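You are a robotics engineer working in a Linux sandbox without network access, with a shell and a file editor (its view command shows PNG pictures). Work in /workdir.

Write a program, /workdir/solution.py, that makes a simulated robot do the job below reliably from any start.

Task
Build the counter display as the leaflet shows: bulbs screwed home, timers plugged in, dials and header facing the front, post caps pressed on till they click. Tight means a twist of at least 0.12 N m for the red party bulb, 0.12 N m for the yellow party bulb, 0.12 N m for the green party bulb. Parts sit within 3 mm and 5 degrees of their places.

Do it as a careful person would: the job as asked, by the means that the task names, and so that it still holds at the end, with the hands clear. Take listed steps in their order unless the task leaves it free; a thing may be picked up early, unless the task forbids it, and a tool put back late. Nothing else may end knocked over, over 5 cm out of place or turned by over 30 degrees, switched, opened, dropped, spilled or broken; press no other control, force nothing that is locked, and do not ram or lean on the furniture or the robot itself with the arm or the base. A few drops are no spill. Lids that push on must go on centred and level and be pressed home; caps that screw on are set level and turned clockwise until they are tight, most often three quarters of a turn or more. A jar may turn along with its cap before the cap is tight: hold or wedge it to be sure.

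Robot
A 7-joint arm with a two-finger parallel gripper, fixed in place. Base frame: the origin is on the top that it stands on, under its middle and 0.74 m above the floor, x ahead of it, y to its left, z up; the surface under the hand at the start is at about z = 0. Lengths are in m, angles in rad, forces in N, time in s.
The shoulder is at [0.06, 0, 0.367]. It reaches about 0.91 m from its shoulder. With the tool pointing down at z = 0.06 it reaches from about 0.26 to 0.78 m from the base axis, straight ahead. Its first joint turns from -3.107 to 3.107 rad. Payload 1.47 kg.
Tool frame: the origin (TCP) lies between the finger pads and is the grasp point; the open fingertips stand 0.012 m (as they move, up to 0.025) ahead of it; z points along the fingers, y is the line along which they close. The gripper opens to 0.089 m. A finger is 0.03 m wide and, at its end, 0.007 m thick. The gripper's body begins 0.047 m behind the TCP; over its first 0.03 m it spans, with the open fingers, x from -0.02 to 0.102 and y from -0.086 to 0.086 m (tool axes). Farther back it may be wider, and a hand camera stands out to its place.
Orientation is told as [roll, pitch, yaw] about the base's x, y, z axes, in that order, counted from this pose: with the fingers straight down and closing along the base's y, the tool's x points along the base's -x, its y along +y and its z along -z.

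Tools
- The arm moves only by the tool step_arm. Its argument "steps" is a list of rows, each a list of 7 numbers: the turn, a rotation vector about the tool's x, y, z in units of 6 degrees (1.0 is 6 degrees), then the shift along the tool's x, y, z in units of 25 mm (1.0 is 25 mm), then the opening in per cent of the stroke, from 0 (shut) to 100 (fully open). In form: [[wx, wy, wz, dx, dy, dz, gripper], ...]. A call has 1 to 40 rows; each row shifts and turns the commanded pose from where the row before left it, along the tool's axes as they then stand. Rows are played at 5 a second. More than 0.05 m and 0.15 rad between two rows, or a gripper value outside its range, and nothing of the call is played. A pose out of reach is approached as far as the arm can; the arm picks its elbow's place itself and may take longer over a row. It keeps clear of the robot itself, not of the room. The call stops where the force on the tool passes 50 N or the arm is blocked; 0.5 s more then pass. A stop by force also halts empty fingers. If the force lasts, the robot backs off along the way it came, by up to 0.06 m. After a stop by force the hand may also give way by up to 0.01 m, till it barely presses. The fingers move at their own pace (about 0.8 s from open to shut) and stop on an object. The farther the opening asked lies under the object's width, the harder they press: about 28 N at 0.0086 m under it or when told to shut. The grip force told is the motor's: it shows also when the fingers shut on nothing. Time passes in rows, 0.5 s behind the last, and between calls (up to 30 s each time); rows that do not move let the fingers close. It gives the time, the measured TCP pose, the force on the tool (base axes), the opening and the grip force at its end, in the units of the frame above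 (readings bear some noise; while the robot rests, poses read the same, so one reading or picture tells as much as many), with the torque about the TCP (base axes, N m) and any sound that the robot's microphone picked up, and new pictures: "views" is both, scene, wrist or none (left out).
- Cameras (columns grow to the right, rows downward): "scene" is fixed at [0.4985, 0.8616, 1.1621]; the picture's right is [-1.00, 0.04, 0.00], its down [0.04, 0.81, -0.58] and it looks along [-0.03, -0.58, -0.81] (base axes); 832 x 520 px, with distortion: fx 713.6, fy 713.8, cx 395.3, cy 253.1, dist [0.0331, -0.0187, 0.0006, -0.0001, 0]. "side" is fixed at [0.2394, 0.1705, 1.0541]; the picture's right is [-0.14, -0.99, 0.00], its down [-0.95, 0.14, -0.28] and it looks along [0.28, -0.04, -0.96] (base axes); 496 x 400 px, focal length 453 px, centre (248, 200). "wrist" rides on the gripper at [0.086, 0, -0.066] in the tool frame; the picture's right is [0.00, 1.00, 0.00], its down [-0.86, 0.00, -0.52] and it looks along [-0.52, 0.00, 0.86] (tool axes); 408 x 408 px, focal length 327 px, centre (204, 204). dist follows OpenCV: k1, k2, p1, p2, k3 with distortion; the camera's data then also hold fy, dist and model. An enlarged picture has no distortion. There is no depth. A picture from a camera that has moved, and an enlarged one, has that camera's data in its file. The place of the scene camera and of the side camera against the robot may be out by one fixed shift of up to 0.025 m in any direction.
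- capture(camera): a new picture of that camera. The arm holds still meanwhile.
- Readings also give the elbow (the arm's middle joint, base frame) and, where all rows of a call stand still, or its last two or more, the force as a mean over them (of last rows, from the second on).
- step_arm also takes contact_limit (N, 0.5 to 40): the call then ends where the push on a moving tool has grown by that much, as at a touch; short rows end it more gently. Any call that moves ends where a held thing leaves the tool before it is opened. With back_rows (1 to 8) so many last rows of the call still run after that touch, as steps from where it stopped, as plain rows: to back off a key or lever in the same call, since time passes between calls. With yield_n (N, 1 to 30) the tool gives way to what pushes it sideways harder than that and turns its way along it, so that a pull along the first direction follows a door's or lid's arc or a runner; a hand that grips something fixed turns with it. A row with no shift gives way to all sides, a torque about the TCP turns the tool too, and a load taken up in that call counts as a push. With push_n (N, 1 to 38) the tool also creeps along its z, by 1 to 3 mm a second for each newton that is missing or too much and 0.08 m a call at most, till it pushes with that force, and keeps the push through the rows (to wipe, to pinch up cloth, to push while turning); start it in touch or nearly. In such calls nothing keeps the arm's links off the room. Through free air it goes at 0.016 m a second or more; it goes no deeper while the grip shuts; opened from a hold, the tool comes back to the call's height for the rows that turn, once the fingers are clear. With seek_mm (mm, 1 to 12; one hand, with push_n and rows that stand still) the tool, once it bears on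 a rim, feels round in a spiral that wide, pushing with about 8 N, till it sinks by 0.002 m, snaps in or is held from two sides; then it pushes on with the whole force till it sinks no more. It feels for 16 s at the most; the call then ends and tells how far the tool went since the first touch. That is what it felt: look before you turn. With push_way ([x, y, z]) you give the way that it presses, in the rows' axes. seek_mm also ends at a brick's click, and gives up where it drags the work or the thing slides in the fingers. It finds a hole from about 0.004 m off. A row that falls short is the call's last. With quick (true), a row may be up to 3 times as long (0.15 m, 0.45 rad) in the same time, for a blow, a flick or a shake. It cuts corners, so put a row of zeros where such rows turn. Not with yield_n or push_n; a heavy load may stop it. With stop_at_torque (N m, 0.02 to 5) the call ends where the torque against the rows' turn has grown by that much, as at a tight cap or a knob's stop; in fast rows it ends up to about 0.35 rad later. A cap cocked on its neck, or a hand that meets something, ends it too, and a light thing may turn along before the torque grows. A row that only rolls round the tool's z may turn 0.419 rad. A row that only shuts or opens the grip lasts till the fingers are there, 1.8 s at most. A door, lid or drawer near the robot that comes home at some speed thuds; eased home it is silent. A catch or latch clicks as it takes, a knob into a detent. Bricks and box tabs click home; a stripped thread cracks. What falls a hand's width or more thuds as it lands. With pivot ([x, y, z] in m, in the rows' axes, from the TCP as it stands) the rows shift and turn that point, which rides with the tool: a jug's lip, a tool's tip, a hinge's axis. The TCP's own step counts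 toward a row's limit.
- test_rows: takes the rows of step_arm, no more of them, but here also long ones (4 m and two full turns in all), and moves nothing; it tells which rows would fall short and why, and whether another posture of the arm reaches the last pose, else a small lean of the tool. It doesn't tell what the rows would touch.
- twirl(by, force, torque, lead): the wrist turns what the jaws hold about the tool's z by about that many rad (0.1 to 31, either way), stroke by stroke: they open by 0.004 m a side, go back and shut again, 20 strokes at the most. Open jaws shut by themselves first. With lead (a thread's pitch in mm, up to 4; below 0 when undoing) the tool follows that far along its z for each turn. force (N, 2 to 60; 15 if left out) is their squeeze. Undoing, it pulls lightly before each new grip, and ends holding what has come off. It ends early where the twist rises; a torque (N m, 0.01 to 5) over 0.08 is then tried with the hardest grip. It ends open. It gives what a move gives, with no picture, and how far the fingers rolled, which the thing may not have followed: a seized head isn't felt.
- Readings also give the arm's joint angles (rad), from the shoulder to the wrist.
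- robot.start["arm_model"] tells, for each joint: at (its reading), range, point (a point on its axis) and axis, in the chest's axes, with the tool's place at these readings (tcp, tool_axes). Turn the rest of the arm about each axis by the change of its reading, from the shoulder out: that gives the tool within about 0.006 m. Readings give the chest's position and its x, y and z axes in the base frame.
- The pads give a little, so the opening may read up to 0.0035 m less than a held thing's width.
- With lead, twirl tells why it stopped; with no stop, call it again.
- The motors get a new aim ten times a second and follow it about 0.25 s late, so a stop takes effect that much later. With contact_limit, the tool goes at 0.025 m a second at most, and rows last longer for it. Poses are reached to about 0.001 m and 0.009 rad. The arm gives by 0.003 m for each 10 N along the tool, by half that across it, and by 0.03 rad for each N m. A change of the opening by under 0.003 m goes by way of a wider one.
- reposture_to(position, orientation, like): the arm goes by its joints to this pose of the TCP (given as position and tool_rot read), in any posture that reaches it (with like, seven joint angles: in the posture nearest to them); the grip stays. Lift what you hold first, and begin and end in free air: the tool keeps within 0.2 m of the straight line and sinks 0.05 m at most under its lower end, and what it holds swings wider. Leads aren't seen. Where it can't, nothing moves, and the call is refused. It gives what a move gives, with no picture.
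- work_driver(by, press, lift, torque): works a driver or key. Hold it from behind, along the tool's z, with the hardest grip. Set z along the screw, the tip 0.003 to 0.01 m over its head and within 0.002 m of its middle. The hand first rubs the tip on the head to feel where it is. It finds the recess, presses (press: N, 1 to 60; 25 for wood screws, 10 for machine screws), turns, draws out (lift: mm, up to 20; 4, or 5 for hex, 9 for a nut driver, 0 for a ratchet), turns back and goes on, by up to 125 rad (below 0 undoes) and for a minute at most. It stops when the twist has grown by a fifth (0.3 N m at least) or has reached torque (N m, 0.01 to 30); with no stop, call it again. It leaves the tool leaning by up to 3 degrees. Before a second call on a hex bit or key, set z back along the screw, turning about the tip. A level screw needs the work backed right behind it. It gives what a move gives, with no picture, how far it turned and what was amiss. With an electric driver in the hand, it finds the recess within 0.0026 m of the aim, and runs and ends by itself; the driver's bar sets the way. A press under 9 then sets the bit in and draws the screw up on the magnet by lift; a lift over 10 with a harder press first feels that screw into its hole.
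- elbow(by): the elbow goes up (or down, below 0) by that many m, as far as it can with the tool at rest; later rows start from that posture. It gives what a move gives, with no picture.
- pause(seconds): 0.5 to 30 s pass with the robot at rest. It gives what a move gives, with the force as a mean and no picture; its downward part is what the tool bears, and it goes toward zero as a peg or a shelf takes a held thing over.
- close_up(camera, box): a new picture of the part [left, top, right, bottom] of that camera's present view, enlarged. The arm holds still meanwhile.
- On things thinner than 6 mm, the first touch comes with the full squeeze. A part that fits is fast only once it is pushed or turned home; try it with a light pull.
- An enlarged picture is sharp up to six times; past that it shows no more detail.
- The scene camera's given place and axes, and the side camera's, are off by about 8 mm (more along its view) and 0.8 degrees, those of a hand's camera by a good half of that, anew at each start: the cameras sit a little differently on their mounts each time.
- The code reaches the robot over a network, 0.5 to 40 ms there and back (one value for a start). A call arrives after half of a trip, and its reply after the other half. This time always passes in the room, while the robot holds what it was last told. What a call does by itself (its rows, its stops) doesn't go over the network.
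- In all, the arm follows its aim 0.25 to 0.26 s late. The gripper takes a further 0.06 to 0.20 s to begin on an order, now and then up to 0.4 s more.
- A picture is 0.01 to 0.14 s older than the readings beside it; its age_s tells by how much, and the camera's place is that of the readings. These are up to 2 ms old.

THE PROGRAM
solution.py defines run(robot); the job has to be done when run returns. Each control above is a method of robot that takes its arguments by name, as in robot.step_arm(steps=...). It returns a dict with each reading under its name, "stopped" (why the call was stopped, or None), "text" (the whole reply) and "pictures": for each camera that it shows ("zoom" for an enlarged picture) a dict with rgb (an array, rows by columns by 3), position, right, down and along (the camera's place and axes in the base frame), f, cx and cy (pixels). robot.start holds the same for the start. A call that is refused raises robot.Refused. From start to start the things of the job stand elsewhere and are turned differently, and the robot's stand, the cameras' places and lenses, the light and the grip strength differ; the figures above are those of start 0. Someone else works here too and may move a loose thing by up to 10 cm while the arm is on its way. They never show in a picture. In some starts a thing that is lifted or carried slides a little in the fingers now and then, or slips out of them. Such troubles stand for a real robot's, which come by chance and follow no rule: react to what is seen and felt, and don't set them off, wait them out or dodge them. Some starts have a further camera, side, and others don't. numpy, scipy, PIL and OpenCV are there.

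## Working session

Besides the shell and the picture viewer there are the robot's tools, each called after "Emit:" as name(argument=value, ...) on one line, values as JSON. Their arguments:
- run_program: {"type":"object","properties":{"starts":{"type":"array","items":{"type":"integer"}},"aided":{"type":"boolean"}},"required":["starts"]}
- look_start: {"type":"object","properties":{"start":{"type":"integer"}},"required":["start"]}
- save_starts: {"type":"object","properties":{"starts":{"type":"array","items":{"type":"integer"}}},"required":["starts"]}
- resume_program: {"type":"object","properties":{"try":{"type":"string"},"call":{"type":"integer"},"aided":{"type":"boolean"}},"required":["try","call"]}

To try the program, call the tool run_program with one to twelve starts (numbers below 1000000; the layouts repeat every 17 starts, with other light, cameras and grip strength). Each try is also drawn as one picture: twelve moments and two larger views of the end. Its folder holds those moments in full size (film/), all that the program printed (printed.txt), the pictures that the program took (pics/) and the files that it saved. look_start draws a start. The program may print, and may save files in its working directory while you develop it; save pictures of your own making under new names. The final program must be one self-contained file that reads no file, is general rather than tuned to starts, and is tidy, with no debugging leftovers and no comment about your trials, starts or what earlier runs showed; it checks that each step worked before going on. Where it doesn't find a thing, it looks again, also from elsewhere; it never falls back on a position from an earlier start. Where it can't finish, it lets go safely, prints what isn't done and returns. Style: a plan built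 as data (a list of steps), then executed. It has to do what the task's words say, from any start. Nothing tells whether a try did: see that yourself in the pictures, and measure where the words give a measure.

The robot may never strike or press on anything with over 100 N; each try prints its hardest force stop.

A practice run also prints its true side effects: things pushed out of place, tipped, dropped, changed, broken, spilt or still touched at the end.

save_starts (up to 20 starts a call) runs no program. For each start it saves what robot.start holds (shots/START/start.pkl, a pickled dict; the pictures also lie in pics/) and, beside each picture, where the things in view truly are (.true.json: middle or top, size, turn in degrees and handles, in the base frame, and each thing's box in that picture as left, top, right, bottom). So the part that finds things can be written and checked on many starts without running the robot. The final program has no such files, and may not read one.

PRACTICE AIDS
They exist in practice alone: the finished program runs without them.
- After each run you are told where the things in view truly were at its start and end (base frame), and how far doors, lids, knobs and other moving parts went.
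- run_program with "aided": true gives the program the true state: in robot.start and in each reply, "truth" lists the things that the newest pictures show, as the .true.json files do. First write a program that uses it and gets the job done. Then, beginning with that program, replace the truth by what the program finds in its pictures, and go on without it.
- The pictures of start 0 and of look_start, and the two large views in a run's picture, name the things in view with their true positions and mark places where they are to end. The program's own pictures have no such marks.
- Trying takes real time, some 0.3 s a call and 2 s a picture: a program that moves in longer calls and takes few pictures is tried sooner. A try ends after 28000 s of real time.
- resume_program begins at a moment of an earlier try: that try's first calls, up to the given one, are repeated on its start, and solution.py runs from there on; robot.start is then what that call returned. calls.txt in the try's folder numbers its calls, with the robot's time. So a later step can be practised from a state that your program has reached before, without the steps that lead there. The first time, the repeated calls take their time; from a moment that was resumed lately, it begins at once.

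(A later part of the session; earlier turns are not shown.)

```bash
cd /workdir && ls dev dev/src && wc -l dev/src/*.py && cat dev/src/00_head.py dev/src/10_kin.py dev/src/20_arm.py
```

```text
dev:
aid.py
bak
brief.py
build.sh
dump.py
e1.py
e10.py
e2.py
e20.py
e3.py
e4.py
e5.py
e6.py
e7.py
e8.py
e9.py
ed.py
exp_drop.py
exp_edge.py
exp_face.py
exp_hand.py
exp_look.py
exp_slot.py
kin0.py
lib0.py
mont.py
plan_test.py
plan_test2.py
plan_test3.py
shapefit.py
show.py
spots.py
src
src_v1
src_v3a
t_bias.py
t_bulb.py
t_cam.py
t_cap.py
t_clutter.py
t_diag.py
t_hand.py
t_list.py
t_pic.py
t_prof.py
t_prof2.py
t_reg.py
t_show.py
t_show2.py
t_sieve.py
t_study.py
t_tmp.py
t_true.py
t_way.py
t_way2.py
t_way3.py
t_why.py
util.py
vis0.py
zoom.py

dev/src:
00_head.py
10_kin.py
20_arm.py
30_vision.py
40_kit.py
50_parts.py
60_cell.py
70_eyes.py
80_build.py
90_main.py
    95 dev/src/00_head.py
   170 dev/src/10_kin.py
   113 dev/src/20_arm.py
   280 dev/src/30_vision.py
   109 dev/src/40_kit.py
   380 dev/src/50_parts.py
   186 dev/src/60_cell.py
   477 dev/src/70_eyes.py
   472 dev/src/80_build.py
    52 dev/src/90_main.py
  2334 total
"""Builds the counter display: bulbs, timers, tickets, posts, header and caps.

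The kit frame has its origin on the table under the plinth's middle, x to the right as seen from the front,
y to the back and z up.  Poses are 4 x 4 matrices; lengths are in m, angles in rad, forces in N.
"""
import contextlib
import itertools
from dataclasses import dataclass, replace

import cv2
import numpy as np
from numpy.linalg import inv, norm
from scipy.ndimage import gaussian_filter1d
from scipy.spatial.transform import Rotation

DEG = np.pi / 180
QUARTERS = np.arange(4) * 90 * DEG
X, Y, Z = np.eye(3)


class Trouble(Exception):
    """A step did not work out; it may be tried again."""


class Lost(Trouble):
    """The part has left the fingers."""


# ---------------------------------------------------------------- poses

def pose(shift=(0, 0, 0), turn=(0, 0, 0)):
    T = np.eye(4)
    T[:3, :3] = Rotation.from_rotvec(turn).as_matrix()
    T[:3, 3] = shift
    return T


def spin(axis, angle):
    return pose(turn=np.multiply(axis, angle))


def turn_of(T):
    return Rotation.from_matrix(T[..., :3, :3]).as_rotvec()


def apply(T, points):
    return np.asarray(points) @ T[:3, :3].T + T[:3, 3]


def unit(v):
    return v / np.maximum(norm(v, axis=-1, keepdims=True), 1e-12)


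def raised(T, height):
    return pose(height * Z) @ T


def between(A, B, share):
    T = A @ pose(turn=share * turn_of(inv(A) @ B))
    T[:3, 3] = A[:3, 3] + share * (B[:3, 3] - A[:3, 3])
    return T


def apart(A, B):
    """Distance and angle between two poses."""
    return norm(A[:3, 3] - B[:3, 3]), norm(turn_of(inv(A) @ B))


def is_near(A, B, distance, angle):
    return np.less(apart(A, B), (distance, angle)).all()


def tilt_of(T):
    return np.arccos(np.clip(T[..., 2, 2], -1, 1))


def azimuth(v):
    return np.arctan2(v[1], v[0])


def wrap(angle):
    return (angle + np.pi) % (2 * np.pi) - np.pi


DOWN = spin(Y, np.pi)


def hand_pose(at, side, lean=0.0):
    """Fingers down at a point, the camera towards the azimuth `side`.

    A positive lean turns the hand about its closing line so that the camera rises.
    """
    return pose(at, (side + np.pi) * Z) @ DOWN @ spin(Y, lean)


# ---------------------------------------------------------------- the robot's body and what it must keep clear of

STROKE = 0.089
CAMERA_IN_TOOL = pose((0.0863, 0, -0.0668)) @ spin(Y, -31.12 * DEG) @ spin(Z, np.pi / 2)


def tip_reach(gap):
    """How far the fingertips stand ahead of the tool's origin at this opening."""
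    return np.sqrt(0.055 ** 2 - (gap / 2 - 0.009) ** 2) - 0.030


def grid(xs, ys, zs, radius):
    return [(*centre, radius) for centre in itertools.product(xs, ys, zs)]


def finger_balls(gap):
    """The pads, the ribs on their backs, the two pivots and the knuckle of either finger."""
    tip, half = tip_reach(gap), gap / 2
    knuckle = np.arcsin((half - 0.009) / 0.055) + 27 * DEG
    parts = (((-0.012, -0.004, 0.004, 0.012), half + 0.004, tip - np.arange(0.004, 0.04, 0.007), 0.004),
             ((-0.003, 0.003), half + 0.0105, tip - np.arange(0.012, 0.04, 0.007), 0.0035),
             ((-0.007, 0.007), half + 0.011, [tip - 0.046], 0.009),
             ((-0.004, 0.004), half + 0.025, [tip - 0.061], 0.011),
             ((-0.002, 0.002), 0.035 + 0.048 * np.sin(knuckle), [0.048 * np.cos(knuckle) - 0.091], 0.009),
             ((0,), 0.035 + 0.03 * np.sin(knuckle + 0.1), [0.03 * np.cos(knuckle + 0.1) - 0.091], 0.011))
    return np.array([ball for xs, out, zs, radius in parts for ball in grid(xs, (-out, out), zs, radius)])


PALM_BALLS = np.array(
    grid((-0.016, 0.0225), np.linspace(-0.044, 0.044, 9), (-0.052,), 0.006)
    + grid((0.004,), (-0.03, -0.01, 0.01, 0.03), (-0.074,), 0.027)
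    + grid((0.002,), (-0.025, 0, 0.025), (-0.095, -0.122), 0.033)
    + grid((-0.040,), (-0.008, 0.008), (-0.085, -0.105), 0.019)
    + [(0.093, 0, -0.079, 0.022), (0.072, 0, -0.102, 0.010), (0.056, 0, -0.114, 0.010), (0, -0.05, -0.15, 0.014),
       (0, 0, -0.160, 0.045), (0, 0, -0.200, 0.047), (0, 0, -0.247, 0.055)])


def hand_balls(gap):
    """The hand as balls (x, y, z, radius) in the tool frame."""
    return np.vstack([finger_balls(gap), PALM_BALLS])


def finger_blocks(gap):
    """The fingers as they hide things from the hand camera."""
    tip = tip_reach(gap)
    return [block((0, side * (gap / 2 + out), tip - back), half) for side in (-1, 1) for out, back, half in (
        (0.004, 0.020, (0.0165, 0.0045, 0.021)), (0.012, 0.040, (0.012, 0.009, 0.017)),
        (0.030, 0.070, (0.018, 0.026, 0.020)))]


def block(centre, half, rounding=0.0):
    """A box with rounded edges; `half` does not include the rounding."""
    return pose(centre), np.array(half, float), rounding


def moved(T, blocks):
    return [(T @ B, half, rounding) for B, half, rounding in blocks]


def top_of(blocks):
    return max(B[2, 3] + np.abs(B[2, :3]) @ half + rounding for B, half, rounding in blocks)


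def distances(points, B, half, rounding):
    """How far points are outside a block."""
    x, y, z = np.moveaxis(np.abs((points - B[:3, 3]) @ B[:3, :3]) - half, -1, 0)
    outside = np.sqrt(np.maximum(x, 0) ** 2 + np.maximum(y, 0) ** 2 + np.maximum(z, 0) ** 2)
    return outside + np.minimum(np.maximum(np.maximum(x, y), z), 0) - rounding


def clearance(centres, radii, blocks):
    """The least gap to the blocks for each of n sets of balls (n, k, 3)."""
    least = np.ones(len(centres))
    if len(centres):
        middles = centres.mean(0)
        spans = norm(centres - middles, axis=2).max(0) + radii
        bounds = [(distances(middles, *piece) - spans, piece) for piece in blocks]
        for bound, piece in sorted(bounds, key=lambda pair: pair[0].min()):
            near = bound < least.max()
            if near.any():
                least = np.minimum(least, (distances(centres[:, near], *piece) - radii[near]).min(1))
    return least


def carried(poses, balls):
    return balls[:, :3] @ poses[:, :3, :3].transpose(0, 2, 1) + poses[:, None, :3, 3]


TABLE = block((0, 0, -0.1), (2, 2, 0.1))
STAND = [block((0, 0.047, 0.085), (0.14, 0.173, 0.015)), block((-0.11, 0.175, 0.7), (0, 0, 0.6), 0.04),
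         block((0.06, 0, 0.23), (0, 0, 0.13), 0.06)]


class Chain:
    """Kinematics of the arm, for many postures at a time."""

    def __init__(self, start):
        model, chest = start['arm_model'], np.array(start['chest position'])
        self.at = np.array(model['at'])
        self.low, self.high = np.array(model['range']).T
        self.points = np.array(model['point']) + chest
        self.axes = unit(np.array(model['axis']))
        self.tool = np.eye(4)
        self.tool[:3, :3] = Rotation.from_matrix(np.array(model['tool_axes']).T).as_matrix()
        self.tool[:3, 3] = np.array(model['tcp']) + chest
        self.shoulder = self.points[1]

    def forward(self, q):
        """Tool poses, and a point on each joint's axis with its direction."""
        T = np.tile(np.eye(4), (len(q), 1, 1))
        points, axes = np.zeros((2, len(q), 7, 3))
        for i, (point, axis) in enumerate(zip(self.points, self.axes)):
            points[:, i] = T[:, :3, :3] @ point + T[:, :3, 3]
            axes[:, i] = T[:, :3, :3] @ axis
            K, angle = np.cross(np.eye(3), axis), (q[:, i] - self.at[i])[:, None, None]
            T[:, :3, :3] = T[:, :3, :3] @ (np.eye(3) + np.sin(angle) * K + (1 - np.cos(angle)) * (K @ K))
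            T[:, :3, 3] = points[:, i] - T[:, :3, :3] @ point
        return T @ self.tool, points, axes

    def solve(self, goals, q=None):
        """Postures for the goal poses with the elbow up, or else near the given ones; and which were reached.

        The elbow may be folded a little past its end: in a straight move the arm makes up for that by swinging it out.
        """
        fresh = q is None
        if fresh:
            q = np.tile((0, 0, 0, 2.0, 0, 1.1, 0), (len(goals), 1))
            wrists = goals[:, :3, 3] - 0.27 * goals[:, :3, 2] - self.shoulder
            q[:, 0] = np.arctan2(wrists[:, 1], wrists[:, 0])
            across = self.forward(q)[0][:, :3, :3].transpose(0, 2, 1) @ goals[:, :3, 0, None]
            q[:, 6] = np.arctan2(across[:, 1, 0], across[:, 0, 0])
        q = np.array(q, float)
        for step in range(30):
            easing = fresh and step < 15
            T, points, axes = self.forward(q)
            turn = Rotation.from_matrix(goals[:, :3, :3] @ T[:, :3, :3].transpose(0, 2, 1)).as_rotvec()
            error = np.hstack([goals[:, :3, 3] - T[:, :3, 3], 0.3 * turn])
            reached = norm(error, axis=1) < 1e-4
            if reached.all() and not easing:
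                break
            J = np.concatenate([np.cross(axes, T[:, None, :3, 3] - points), 0.3 * axes], axis=2).transpose(0, 2, 1)
            wish = -easing * q * (0, 0, 0.3, 0, 0.1, 0, 0)
            rest = np.linalg.solve(J @ J.transpose(0, 2, 1) + 1e-4 * np.eye(6), error[..., None] - J @ wish[..., None])
            change = wish + (J.transpose(0, 2, 1) @ rest)[..., 0]
            q += change / np.maximum(np.abs(change).max(1, keepdims=True) / 0.4, 1)
            q[:, :6] = np.clip(q[:, :6], self.low[:6], self.high[:6] + (0, 0, 0, 0.06, 0, 0))
            if fresh:
                q[:, 4] = np.clip(q[:, 4], -1.5, 1.5)
            if easing:
                q[:, 6] = wrap(q[:, 6])
        return q, reached & (np.abs(q[:, 6]) < self.high[6])

    def body(self, q, balls):
        """Centres and radii of the balls that stand for the forearm and for what the tool carries."""
        T, points, axes = self.forward(q)
        forearm = points[:, 5, None] - axes[:, 4, None] * np.arange(0, 0.31, 0.06)[:, None]
        centres = np.concatenate([forearm, points[:, 3, None], carried(T, balls)], axis=1)
        return centres, np.r_[np.full(7, 0.06), balls[:, 3]]

    def awkwardness(self, q):
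        """Grows near the joints' ends, with the elbow or forearm turned out and with the arm or the wrist straight."""
        wrist = self.forward(q)[1][:, 5]
        span = norm(self.points[3] - self.shoulder) + norm(self.points[5] - self.points[3])
        stretch = np.maximum(norm(wrist - self.shoulder, axis=1) - span + 0.03, 0) / 0.03
        folded = np.maximum(q[:, 3] - self.high[3] + 0.2, 0) / 0.2
        rolled = np.maximum(np.abs(q[:, 6]) - 0.8 * self.high[6], 0) / (0.2 * self.high[6])
        straight = np.maximum(0.25 - np.abs(q[:, 5]), 0) / 0.25
        return 2 * stretch ** 2 + folded ** 2 + 2 * rolled ** 2 + straight ** 2 + 0.2 * q[:, 2] ** 2 + 0.1 * q[:, 4] ** 2


# ---------------------------------------------------------------- moving the arm

NO_LOAD = np.zeros((0, 4))


class Arm:
    """Drives the robot and keeps its latest readings."""

    def __init__(self, robot):
        self.robot = robot
        self.chain = Chain(robot.start)
        self.opening = STROKE
        self.load = NO_LOAD
        self.width = 0.0
        self.clicked = False
        self.camera, self.sightings = CAMERA_IN_TOOL, 0
        self.note(robot.start)

    def note(self, reply):
        turn = Rotation.from_euler('xyz', reply['tool_rot']).as_rotvec()
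        self.tool = self.reading = pose(reply['position'], turn) @ DOWN
        self.q = np.array(reply['joint angles'])
        self.gap = reply['finger_gap']
        self.force = np.array(reply.get('mean force', reply['force']))
        self.twist = reply['ft_torque'][2]
        self.stopped = reply['stopped']
        self.clicked |= any(sound in str(reply.get('heard')) for sound in ('snap', 'click'))
        if self.width and (self.gap < 0.55 * self.width or 'left the tool' in str(self.stopped)):
            raise Lost('the part has left the fingers')

    def balls(self):
        return np.vstack([hand_balls(max(self.gap, self.opening)), self.load])

    def rows(self, goals, pace=0.04, turn=0.13):
        """Rows that lead from the present pose through the goals, with at most `pace` and `turn` a row."""
        rows, here = [], self.tool
        for goal in goals:
            distance, angle = apart(here, goal)
            count, start = max(1, int(np.ceil(max(distance / pace, angle / turn)))), here
            for i in range(count):
                there = between(start, goal, (i + 1) / count)
                step, here = inv(here) @ there, there
                rows.append([*(turn_of(step) / (6 * DEG)).tolist(), *(step[:3, 3] / 0.025).tolist(), self.per_cent()])
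        return rows

    def per_cent(self):
        return float(np.clip(100 * self.opening / STROKE, 0, 100))

    def still(self, count=1):
        return [[0, 0, 0, 0, 0, 0, self.per_cent()]] * count

    def roll(self, angle, pace):
        """Rows that turn the hand about its own axis."""
        count = int(np.ceil(abs(angle) / pace))
        return [[0, 0, angle / count / (6 * DEG), 0, 0, 0, self.per_cent()]] * count

    def play(self, rows, **options):
        """Plays rows; True if they ran to their end."""
        for first in range(0, len(rows), 40):
            self.note(self.robot.step_arm(steps=rows[first:first + 40], **options))
            if self.stopped:
                return False
        return True

    def move(self, *goals, pace=0.04, turn=0.13, **options):
        return self.play(self.rows(goals, pace, turn), **options)

    def glide(self, *goals, pace=0.03):
        """A move through free air."""
        if not self.move(*goals, pace=pace):
            raise Trouble(f'the arm was stopped on its way: {self.stopped}')

    def can_reach(self, goal):
        text = self.robot.test_rows(steps=self.rows([goal], 4, 4))['text']
        return 'every row is in reach' in text or 'another posture of the arm reaches' in text

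    def set_opening(self, opening):
        self.opening, self.width = opening, 0.0
        self.play(self.still())

    def picture(self, box=None):
        """A picture of the hand camera.

        The camera's place on the hand is averaged over all pictures; with it, each gives the tool's pose more exactly
        than the readings do.
        """
        if box is not None:
            return self.robot.close_up(camera='wrist', box=box)['pictures']['zoom']
        picture = self.robot.capture(camera='wrist')['pictures']['wrist']
        self.sightings += 1
        self.camera = between(self.camera, inv(self.reading) @ camera_pose(picture), 1 / self.sightings)
        self.tool = camera_pose(picture) @ inv(self.camera)
        return picture

    def reposture(self, q):
        """Goes to a posture by the joints; False if the robot refuses to."""
        goal = self.chain.forward(q[None])[0][0]
        orientation = Rotation.from_matrix((goal @ DOWN)[:3, :3]).as_euler('xyz')
        try:
            self.note(self.robot.reposture_to(position=goal[:3, 3].tolist(), orientation=orientation.tolist(),
                                              like=q.tolist()))
        except self.robot.Refused:
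            return False
        if self.stopped:
            raise Trouble(f'the arm was stopped on its way: {self.stopped}')
        return True


def camera_pose(picture):
    axes = np.array([picture['right'], picture['down'], picture['along']]).T
    return pose(picture['position'], Rotation.from_matrix(axes).as_rotvec())
```

```bash
cd /workdir && cat dev/src/80_build.py
```

```text
# ---------------------------------------------------------------- handling the parts

@dataclass
class Step:
    """Which kind of part goes where, and the methods that start it in its seat and bring it home.

    `mouth` is its pose in the kit frame as it enters its seat.
    """
    title: str
    kind: Kind
    mouth: np.ndarray
    start: str
    finish: str
    part: Part = None
    state: str = 'open'

    def goal(self, kit):
        return raised(kit @ self.mouth, -self.kind.sunk)


class Builder:
    HOVER, LIFT = 0.06, 0.04

    def __init__(self, robot):
        self.arm = Arm(robot)
        self.cell = Cell(self.arm)
        self.eyes = Eyes(self.cell)
        self.grip = self.taken_from = None
        self.misses = []

    def perform(self, step, tries=10):
        """Carries out a step, trying again when something goes wrong; True once it is seen to be done."""
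        lost = False
        for _ in range(tries):
            try:
                if lost:
                    lost = False
                    self.eyes.retrace(step.part, (self.taken_from, raised(self.cell.kit @ step.mouth, -step.kind.fall)))
                    step.state = 'started' if self.is_in_seat(step) else 'open'
                if step.state == 'open':
                    if not self.cell.held:
                        self.fetch(step)
                    getattr(self, step.start)(step)
                if step.state == 'started':
                    getattr(self, step.finish)(step)
                self.confirm(step)
                return True
            except Trouble as trouble:
                print(f'{step.title}: {trouble}')
                if isinstance(trouble, Lost):
                    self.release()
                    lost, step.part.seen = True, False
        if self.cell.held:
            self.set_down(self.taken_from)
        return False

    def is_in_seat(self, step):
        """Whether the part was seen standing in its seat, if not all the way down."""
        part, kind = step.part, step.kind
        goal = kind.nearest(step.goal(self.cell.kit), part.pose)
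        x, y, z = apply(inv(goal), part.pose[:3, 3])
        return part.seen and np.hypot(x, y) < 0.004 and z < kind.sunk and apart(goal, part.pose)[1] < 20 * DEG

    def confirm(self, step):
        """Looks whether the part is home.  If not, it is due for another push, or for a new start."""
        part, goal = step.part, step.goal(self.cell.kit)
        part.fitted = self.eyes.inspect(part, goal)
        if part.fitted and step.state != 'started':
            step.state = 'done'
            return
        if not part.seen:
            self.eyes.refind_plinth()
            self.eyes.search(part)
        worth_a_push = self.is_in_seat(step) and (step.state != 'pressed' or step.kind.clicks)
        step.state = 'started' if worth_a_push else 'open'
        raise Trouble('it does not sit in its place')

    def look_over(self, plan):
        """Checks the whole display once more; gives the steps that have come undone."""
        cell = self.cell
        cell.open_to(STROKE)
        views = [self.eyes.look_at(apply(cell.kit, 0.1 * Z), 0.4, azimuth(cell.kit[:, 0]) + side, 35 * DEG, margin=0.04)
                 for side in (-30 * DEG, -150 * DEG)]
        for step in plan:
            if not self.eyes.shows_home(step.part, step.goal(cell.kit), views):
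                with contextlib.suppress(Trouble):
                    self.confirm(step)
        return [step for step in plan if step.state != 'done']

    def stand_back(self):
        """Lays down what is still in the hand, and takes the hand away from the display."""
        if self.cell.held:
            self.set_down(self.taken_from)
        if self.cell.kit is not None:
            self.eyes.look_at(apply(self.cell.kit, 0.1 * Z), 0.4, margin=0.06)

    # ------------------------------------------------------------ picking up

    def rate_grips(self, part, grips, places, taking=False):
        """What each grip costs on each short way of the part (n, m, 4, 4), at whose first pose the hand comes or goes."""
        costs = np.zeros((len(grips), len(places)))
        openings = np.array([(grip.opening if taking else grip.width + 0.009, grip.width) for grip in grips])
        tools = np.array([grip.on(places) if taking else places @ grip.tool for grip in grips])
        for opening, width in np.unique(openings, axis=0):
            rows = (openings == (opening, width)).all(1)
            paths = tools[rows].reshape(-1, *places.shape[1:])
            paths = np.concatenate([paths[:, :1] @ pose(-self.HOVER * Z), paths], axis=1)
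            balls = np.vstack([hand_balls(opening), finger_balls(width)])
            costs[rows] = self.cell.rate(paths, balls, self.cell.blocks(part)).reshape(-1, len(places))
        for miss, weight in self.misses:
            costs += weight * ramp(norm(tools[:, :, 0, :3] - miss[:3], axis=2) @ (0.1, 0, 0.1, 1), 0.12, 0)
        leans = tilt_of(tools[:, :, 0] @ DOWN)
        return costs + 0.5 * leans + leans ** 2

    def seatings(self, step, part, grips):
        """The ways to seat a part (its pose at the mouth, its leading corner, its way out of the seat), and their costs."""
        kind, ways, extras = step.kind, [], []
        corners = sorted({corner for grip in grips for corner in grip.corners})
        for (turn, extra), corner in itertools.product([(turn, 0) for turn in kind.alike] + kind.makeshifts, corners):
            mouth = self.cell.kit @ step.mouth @ turn
            extras.append([extra if corner in grip.corners else np.inf for grip in grips])
            ways.append((mouth, corner, [raised(mouth, -kind.depth), mouth @ kind.entering(corner, 0, -0.005),
                                         mouth @ kind.entering(corner, 0, kind.outlook)]))
        return ways, self.rate_grips(part, grips, np.array([way[2] for way in ways])) + np.transpose(extras)

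    def lifts(self, poses):
        return np.stack([poses, raised(poses, self.LIFT)], axis=1)

    def takings(self, part):
        """The ways to take a part up: the cost, its pose, and the grip."""
        poses = part.kind.righted(part.pose) @ np.array(part.kind.alike)
        costs = self.rate_grips(part, part.kind.grips, self.lifts(poses), True)
        return [(row.min() + grip.cost, poses[row.argmin()], grip)
                for row, grip in zip(costs, part.kind.grips) if np.isfinite(row.min())]

    def direct_moves(self, step, part, takings):
        """Moves that lead straight to the seat: the cost, the part, its pose, the grip, and its pose at the end."""
        ways, costs = self.seatings(step, part, [grip for *_, grip in takings])
        return [(cost + row.min(), part, T, grip, ways[row.argmin()][2][0]) for (cost, T, grip), row in zip(takings, costs)]

    def stopovers(self, step, part, takings):
        """Moves that put the part down where it can be taken up for its seat, or else nearer to upright."""
        kind, moves = step.kind, []
        seatings, racks = self.seatings(step, part, kind.grips)[1].min(1), self.cell.free_racks(part)
        if len(racks):
            seatings = np.minimum(seatings, 8 + self.rate_grips(part, kind.grips, self.lifts(racks)).min(1))
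        seatings += [grip.cost for grip in kind.grips]
        for stage, rest, spots in self.resting_places(part):
            def handiest(offers, count):
                offers = [(cost + lean, T, grip, rest @ turn) for cost, T, grip in offers for turn in kind.alike
                          if (lean := tilt_of(rest @ turn @ grip.tool @ DOWN)) < 62 * DEG and np.isfinite(cost)]
                return sorted(offers, key=lambda offer: offer[0])[:count]

            layings, onward = handiest(takings, 180 // len(spots)), np.full(len(spots), 20.0 + 6 * stage)
            for cost, _, grip, lying in handiest(zip(seatings, seatings, kind.grips), 12 * bool(layings)):
                onward = np.minimum(onward, cost + self.rate_grips(part, [grip], self.lifts(spots @ lying), True)[0])
            for cost, T, grip, lying in layings:
                row = self.rate_grips(part, [grip], self.lifts(spots @ lying))[0] + onward
                moves.append((cost + row.min(), part, T, grip, spots[row.argmin()] @ lying))
        return moves

    def resting_places(self, part):
        """The ways to put a part down: how far that is from upright, its pose at a spot, and the spots."""
        spots, racks = self.cell.free_spots(part), self.cell.free_racks(part)
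        return ([(stage, rest, spots) for stage, rest in part.kind.rests if stage in part.kind.steady]
                + [(0, np.eye(4), racks)] * bool(len(racks)))

    def choose(self, step):
        """The part to take next, the grip, and where to put it down first if it cannot be seated like that."""
        parts = [step.part] if step.part else [part for part in self.cell.parts if part.kind is step.kind and not part.fitted]
        for part in parts:
            if not part.seen:
                self.eyes.search(part)
        takings = {part: self.takings(part) for part in parts if part.seen}
        for plan_moves in [self.direct_moves] + [self.stopovers] * bool(step.kind.steady):
            moves = [move for part, ways in takings.items() if ways for move in plan_moves(step, part, ways)]
            for cost, part, T, grip, end in sorted(moves, key=lambda move: move[0])[:40]:
                if np.isfinite(cost) and self.arm.can_reach(grip.on(T)) and self.arm.can_reach(end @ grip.tool):
                    part.pose = T
                    return part, grip, end if plan_moves == self.stopovers else None
        step.part = None
        for part in takings:
            self.drag_out(part)
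            self.eyes.review(part.place)
        raise Trouble('there is no way to take hold of it' if takings else 'it is nowhere to be seen')

    def drag_out(self, part):
        """Draws a part that lies hemmed in towards the open, with the tips of the shut fingers on its top."""
        arm, cell, kind = self.arm, self.cell, part.kind
        level, top = cell.level(part.place), top_of(moved(part.pose, kind.blocks))
        if part.pose is kind.bedded(part.pose, level) or top > level + 0.04:
            return
        blocks = cell.blocks(part)
        upright = [piece for piece in blocks if top_of([piece]) > level + 0.002]
        shifts = np.array([apply(turn, length * X) for turn in turns(24) for length in (0.03, 0.06, 0.1)])
        gaps = [room(along([part.pose, pose(shift) @ part.pose]), kind.balls, upright) for shift in shifts]
        gains = [min(row[-1], 0.08) - row[0] if row.min() > min(row[0], 0.003) - 0.001
                 and cell.level(part.place + shift) == level else 0 for row, shift in zip(gaps, shifts)]
        tools = np.array([hand_pose((*spot[:2], top), side, lean)
                          @ pose((0.015 * np.sign(lean), 0, -tip_reach(0)))
                          for spot in apply(part.pose, kind.anchor * np.c_[[0.5, 1, 1.5]]) for side in np.arange(12) * 30 * DEG
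                          for lean in both_ways(0, 20, 35)])
        moves = []
        for i in np.argsort(gains)[::-1][:8]:
            paths = np.stack([raised(tools, 0.05)] + [pose(share * shifts[i]) @ tools for share in (0, 0.3, 0.6, 1)], 1)
            costs = cell.rate(paths, hand_balls(0), blocks) + 2 * tilt_of(tools @ DOWN) - 60 * gains[i]
            if gains[i] > 0.005 and np.isfinite(costs.min()):
                moves.append((costs.min(), tools[costs.argmin()], shifts[i]))
        if moves:
            _, tool, shift = min(moves, key=lambda move: move[0])
            cell.open_to(0.0)
            cell.travel(raised(tool, 0.05))
            arm.move(raised(tool, -0.005), pace=0.003, contact_limit=2)
            if arm.tool[2, 3] < tool[2, 3] + 0.004:
                arm.move(pose(shift) @ arm.tool, pace=0.005, push_n=5, push_way=(-arm.tool[2, :3]).tolist())
                part.pose = pose(shift) @ part.pose
            arm.glide(raised(arm.tool, 0.05), pace=0.01)

    def fetch(self, step):
        """Picks a part up in a grip that will do for its seat."""
        cell, eyes = self.cell, self.eyes
        if isinstance(step.kind, Card):
            eyes.face(next(part for part in cell.parts if part.kind is step.kind))
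        hidden = False
        for _ in range(8):
            part, grip, stopover = self.choose(step)
            planned = part.pose
            cell.open_to(grip.opening)
            cell.travel(grip.on(planned) @ pose(-self.HOVER * Z))
            view = eyes.view()
            if not (eyes.track(part, view) or hidden):
                eyes.search(part, view)
                hidden = part.seen and is_near(part.kind.nearest(part.pose, planned), planned, 0.005, 0.15)
            elif is_near(grip.on(planned), grip.on(part.kind.righted(part.pose)), 0.006, 0.12):
                step.part, part.seen, hidden = part, True, False
                self.take(part, grip)
                if stopover is None:
                    return
                self.set_down(stopover)
        raise Trouble('it does not keep still')

    def take(self, part, grip):
        part.pose = part.kind.righted(part.pose)
        arm, target = self.arm, grip.on(part.pose)
        complaint = 'the hand met something on its way to the part'
        if arm.move(target @ pose(-0.05 * Z), target, pace=0.005, contact_limit=4):
            if carried(target[None], finger_balls(grip.width))[0, :, 2].min() < self.cell.level(part.place) + 0.006:
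                arm.move(raised(target, -0.007), pace=0.001, contact_limit=2)
                arm.glide(raised(arm.tool, tip_reach(grip.width) - tip_reach(grip.opening) + 0.0003))
                target[2, 3] = arm.tool[2, 3]
            hold = pose(apply(inv(arm.tool), target[:3, 3]) * (1, 0, 1)) @ inv(grip.tool)
            arm.set_opening(0.0)
            complaint = 'the fingers did not close on the part'
            if 0.55 * grip.width < arm.gap < grip.width + 0.003:
                self.grip, self.taken_from, arm.width = grip, part.pose @ spin(X, grip.tip), grip.width
                self.cell.carry(part, hold)
                if arm.move(raised(arm.tool, self.LIFT), pace=0.005, contact_limit=14):
                    return
                complaint = 'the part is stuck'
                self.release()
            arm.set_opening(grip.opening)
        self.misses.append((target, 3))
        arm.glide(target @ pose(-self.HOVER * Z), pace=0.01)
        self.eyes.review(part.place)
        raise Trouble(complaint)

    # ------------------------------------------------------------ putting down

    def put(self, *poses, **options):
        """Moves the held part through poses; True if nothing stopped it."""
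        return self.arm.move(*(T @ inv(self.cell.hold) for T in poses), **options)

    def sunk(self, mouth):
        return mouth[2, 3] - (self.arm.tool @ self.cell.hold)[2, 3]

    def release(self):
        """Notes that the hand is empty."""
        self.cell.held.pose, self.arm.width = self.arm.tool @ self.cell.hold, 0.0
        self.cell.carry(None, None)

    def let_go(self):
        self.release()
        self.arm.set_opening(self.grip.width + 0.009)
        self.withdraw()

    def withdraw(self):
        arm = self.arm
        goal = arm.tool @ pose(-0.055 * Z)
        arm.glide(goal, pace=0.015)
        if apart(arm.tool, goal)[0] > 0.004:
            arm.glide(goal, pace=0.015)

    def feel(self):
        """Lets the held part, which bears on the rim of a hole, feel round for the way in."""
        arm = self.arm
        arm.play(arm.still(2), push_n=6, seek_mm=4, push_way=(-arm.tool[2, :3]).tolist())

    def check_hold(self, view):
        """Measures how the part lies in the hand; a card between the pads shows the camera too little for that."""
        if self.grip.width > 0.01:
            self.eyes.check_hold(view, self.grip.rolls)

    def present_grip(self):
        return replace(self.grip, tool=inv(self.cell.hold))

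    def set_down(self, wish):
        """Lowers the held part till it touches, and lets go: as wished if the hand can, or else where there is room."""
        part, kind = self.cell.held, self.cell.held.kind
        options = [(0, wish)] + [(10 + stage, spot @ rest @ turn) for stage, rest, spots in self.resting_places(part)
                                 for spot in spots for turn in kind.alike]
        extras, places = map(np.array, zip(*options))
        T = places[np.argmin(self.rate_grips(part, [self.present_grip()], self.lifts(places))[0] + extras)]
        self.cell.travel(raised(T, self.LIFT) @ inv(self.cell.hold))
        self.check_hold(self.eyes.view())
        if self.put(raised(T, 0.015), pace=0.005, contact_limit=4):
            self.put(raised(T, -0.01), pace=0.002, contact_limit=3)
        if self.sunk(T) < -0.004 and tilt_of(T) < 0.3 and 0 in self.grip.corners:
            self.feel()
        self.let_go()

    # ------------------------------------------------------------ starting a part in its seat

    def line_up(self, step):
        """Brings the held part over its seat and looks at both; gives its pose at the mouth and the leading corner."""
        cell, eyes = self.cell, self.eyes
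        for _ in range(4):
            hold, kit = cell.hold, cell.kit
            ways, costs = self.seatings(step, cell.held, [self.present_grip()])
            if not np.isfinite(costs.min()):
                break
            mouth, corner, way = ways[costs.argmin()]
            cell.travel(way[-1] @ inv(hold))
            view = eyes.view()
            self.check_hold(view)
            if not eyes.check_plinth(view):
                eyes.refind_plinth()
            elif is_near(hold, cell.hold, 0.008, 0.06):
                return cell.kit @ inv(kit) @ mouth, corner
        self.set_down(self.taken_from)
        raise Trouble('it lies badly in the hand')

    def push_in(self, step, mouth):
        """Pushes the part down as far as it goes with the force that suits it."""
        arm, kind = self.arm, step.kind
        if kind.depth - self.sunk(mouth) > 0.015:
            arm.move(raised(arm.tool, self.sunk(mouth) - kind.depth + 0.005), pace=0.005, contact_limit=kind.push)
        for _ in range(3):
            arm.move(raised(arm.tool, self.sunk(mouth) - kind.depth - 0.012), pace=0.002, contact_limit=kind.push)
            if self.sunk(mouth) > kind.depth - (0.008 if kind.clicks else 0.002):
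                break

    def back_out(self, mouth):
        """Lifts the part off a seat that it does not enter, and notes that the hand fared badly there."""
        self.misses.append((raised(mouth, -self.cell.held.kind.depth) @ self.grip.tool, 1))
        self.arm.glide(raised(self.arm.tool, max(self.sunk(mouth), 0) + 0.025), pace=0.008)

    def lower_in(self, step):
        """Lowers the held part into the mouth of its seat, feeling for it if need be, and pushes it in."""
        arm, kind = self.arm, step.kind
        arm.clicked = False
        for aside in (0, 0.0007, -0.0007):
            mouth = self.line_up(step)[0] @ pose(aside * Y)
            if self.put(raised(mouth, 0.007), pace=0.005, contact_limit=kind.touch + 2):
                for _ in range(2):
                    if self.sunk(mouth) < -0.003:
                        self.put(raised(mouth, -kind.probe), pace=0.0015, contact_limit=kind.touch)
            if self.sunk(mouth) < kind.bite:
                self.feel()
            if self.sunk(mouth) > kind.bite:
                self.push_in(step, mouth)
            if kind.bite < self.sunk(mouth) < kind.depth + 0.009 or (kind.clicks and arm.clicked):
                step.state = 'home' if (arm.clicked if kind.clicks else kind.depth == kind.sunk) else 'started'
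                return self.let_go()
            self.back_out(mouth)
        self.set_down(self.taken_from)
        raise Trouble('it does not find its seat')

    def slide_in(self, step):
        """Hooks one lower corner of a card into its groove, brings it up to the groove's end, levels it and lowers it."""
        arm, kind = self.arm, step.kind
        if 0 in self.grip.corners:
            return self.lower_in(step)
        mouth, corner = self.line_up(step)

        def hang(inset, height, slope=1.0, **options):
            return self.put(pose(aside * mouth[:3, 1]) @ mouth @ kind.entering(corner, inset, height, slope), **options)

        def corner_place():
            x, _, z = apply(inv(mouth) @ arm.tool @ self.cell.hold, corner * kind.HALF * X)
            return kind.HALF - corner * x, z

        def is_at_end(stops):
            """The farther a stop is from where the groove should end, the more often it has to recur."""
            repeats = sum(abs(stop - stops[-1]) < 0.0005 + kind.SLACK / 4 for stop in stops)
            return repeats > np.searchsorted((0.0008, 0.0015 + kind.SLACK), abs(stops[-1]))

        height, clear, stops = -kind.HOOK, 0.008, []
        for aside in (0, 0.001, -0.001, 0):
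            if hang(0.004, clear, pace=0.005, contact_limit=5) and hang(0.004, height, pace=0.0015, contact_limit=3.5):
                break
            clear = corner_place()[1] + 0.006
        else:
            # A corner that is stopped wherever it is tried has met the groove's bottom: the card hangs that much lower.
            slide = corner_place()[1] + kind.depth
            if slide < 0.02:
                self.cell.carry(self.cell.held, inv(arm.tool) @ raised(arm.tool @ self.cell.hold, -slide))
            height = corner_place()[1] + 0.004
            hang(0.004, height)
        for force in np.arange(1.6, 3.7, 0.4):
            if hang(-0.007 - 2 * kind.SLACK, height, pace=0.0007, contact_limit=force):
                break
            stops.append(corner_place()[0] + kind.SLACK)
            if is_at_end(stops):
                hang(stops[-1], height, 0, turn=kind.SLOPE / 10, contact_limit=4)
                hang(stops[-1], max(-0.02, 0.003 - kind.depth), 0, pace=0.002, contact_limit=4)
                if self.sunk(mouth) > 0.002:
                    self.push_in(step, mouth)
                if self.sunk(mouth) > kind.bite:
                    step.state = 'home'
                    return self.let_go()
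                break
        self.back_out(mouth)
        self.set_down(self.taken_from)
        raise Trouble('it does not find its groove')

    # ------------------------------------------------------------ bringing a part home

    def press_home(self, step):
        """Presses on the middle of the part's top with the tips of the shut fingers."""
        arm, cell, kind = self.arm, self.cell, step.kind
        cell.open_to(0.0)
        top = apply(step.goal(np.eye(4)), kind.top)
        leans = [spin(axis, lean) for axis in (X, Y) for lean in both_ways(0, 12, 24, 36)]
        tools = np.array([cell.kit @ hand_pose(top, side) @ lean @ pose(-tip_reach(0) * Z)
                          for side in (0, np.pi) for lean in leans])
        costs = cell.rate(np.stack([raised(tools, 0.04), tools], axis=1), hand_balls(0), cell.blocks(step.part), -0.002)
        tool = tools[np.argmin(costs + 3 * tilt_of(tools @ DOWN))]
        above = raised(tool, 0.025 + step.part.pose[2, 3] - step.goal(cell.kit)[2, 3])
        cell.travel(above)
        arm.move(raised(tool, -0.01), pace=0.003, contact_limit=4)
        arm.move(raised(tool, -0.02), pace=0.001, contact_limit=kind.press - 6)
        step.state, step.part.pose = 'pressed', step.goal(cell.kit)
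        arm.glide(raised(above, 0.02), pace=0.015)
        cell.open_to(0.06)

    def screw_home(self, step):
        """Turns a bulb clockwise, stroke by stroke, till it is tight; the camera keeps away from the robot."""
        arm, cell, kind = self.arm, self.cell, step.kind
        swing, wide, firm, twist = 1.5, 2 * kind.RADIUS + 0.012, 2 * kind.RADIUS - 0.0045, 0.2
        globe = apply(raised(step.goal(cell.kit), 0.006), kind.anchor)
        tool = hand_pose(globe, azimuth(globe - arm.chain.shoulder) + swing)
        cell.open_to(wide)
        cell.travel(raised(tool, self.HOVER))
        arm.picture()
        if not arm.move(tool, pace=0.005, contact_limit=4):
            self.withdraw()
            return
        for _ in range(9):
            arm.opening = firm
            nudge_in = [[0, 0, 0, 0, 0, 0.0007 / 0.025, arm.per_cent()]]
            tight = not arm.play(arm.still() + nudge_in + arm.roll(2 * swing, 0.2), stop_at_torque=twist)
            tight = tight and not arm.play(arm.roll(0.5, 0.04), stop_at_torque=twist)
            arm.set_opening(wide)
            if tight:
                step.state, step.part.pose = 'home', step.goal(cell.kit)
                return self.withdraw()
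            back = wrap(azimuth(tool[:, 0]) - azimuth(arm.tool[:, 0]) - swing) + swing
            arm.play(arm.roll(-back, 0.4))
            arm.glide(tool)
        self.withdraw()
```

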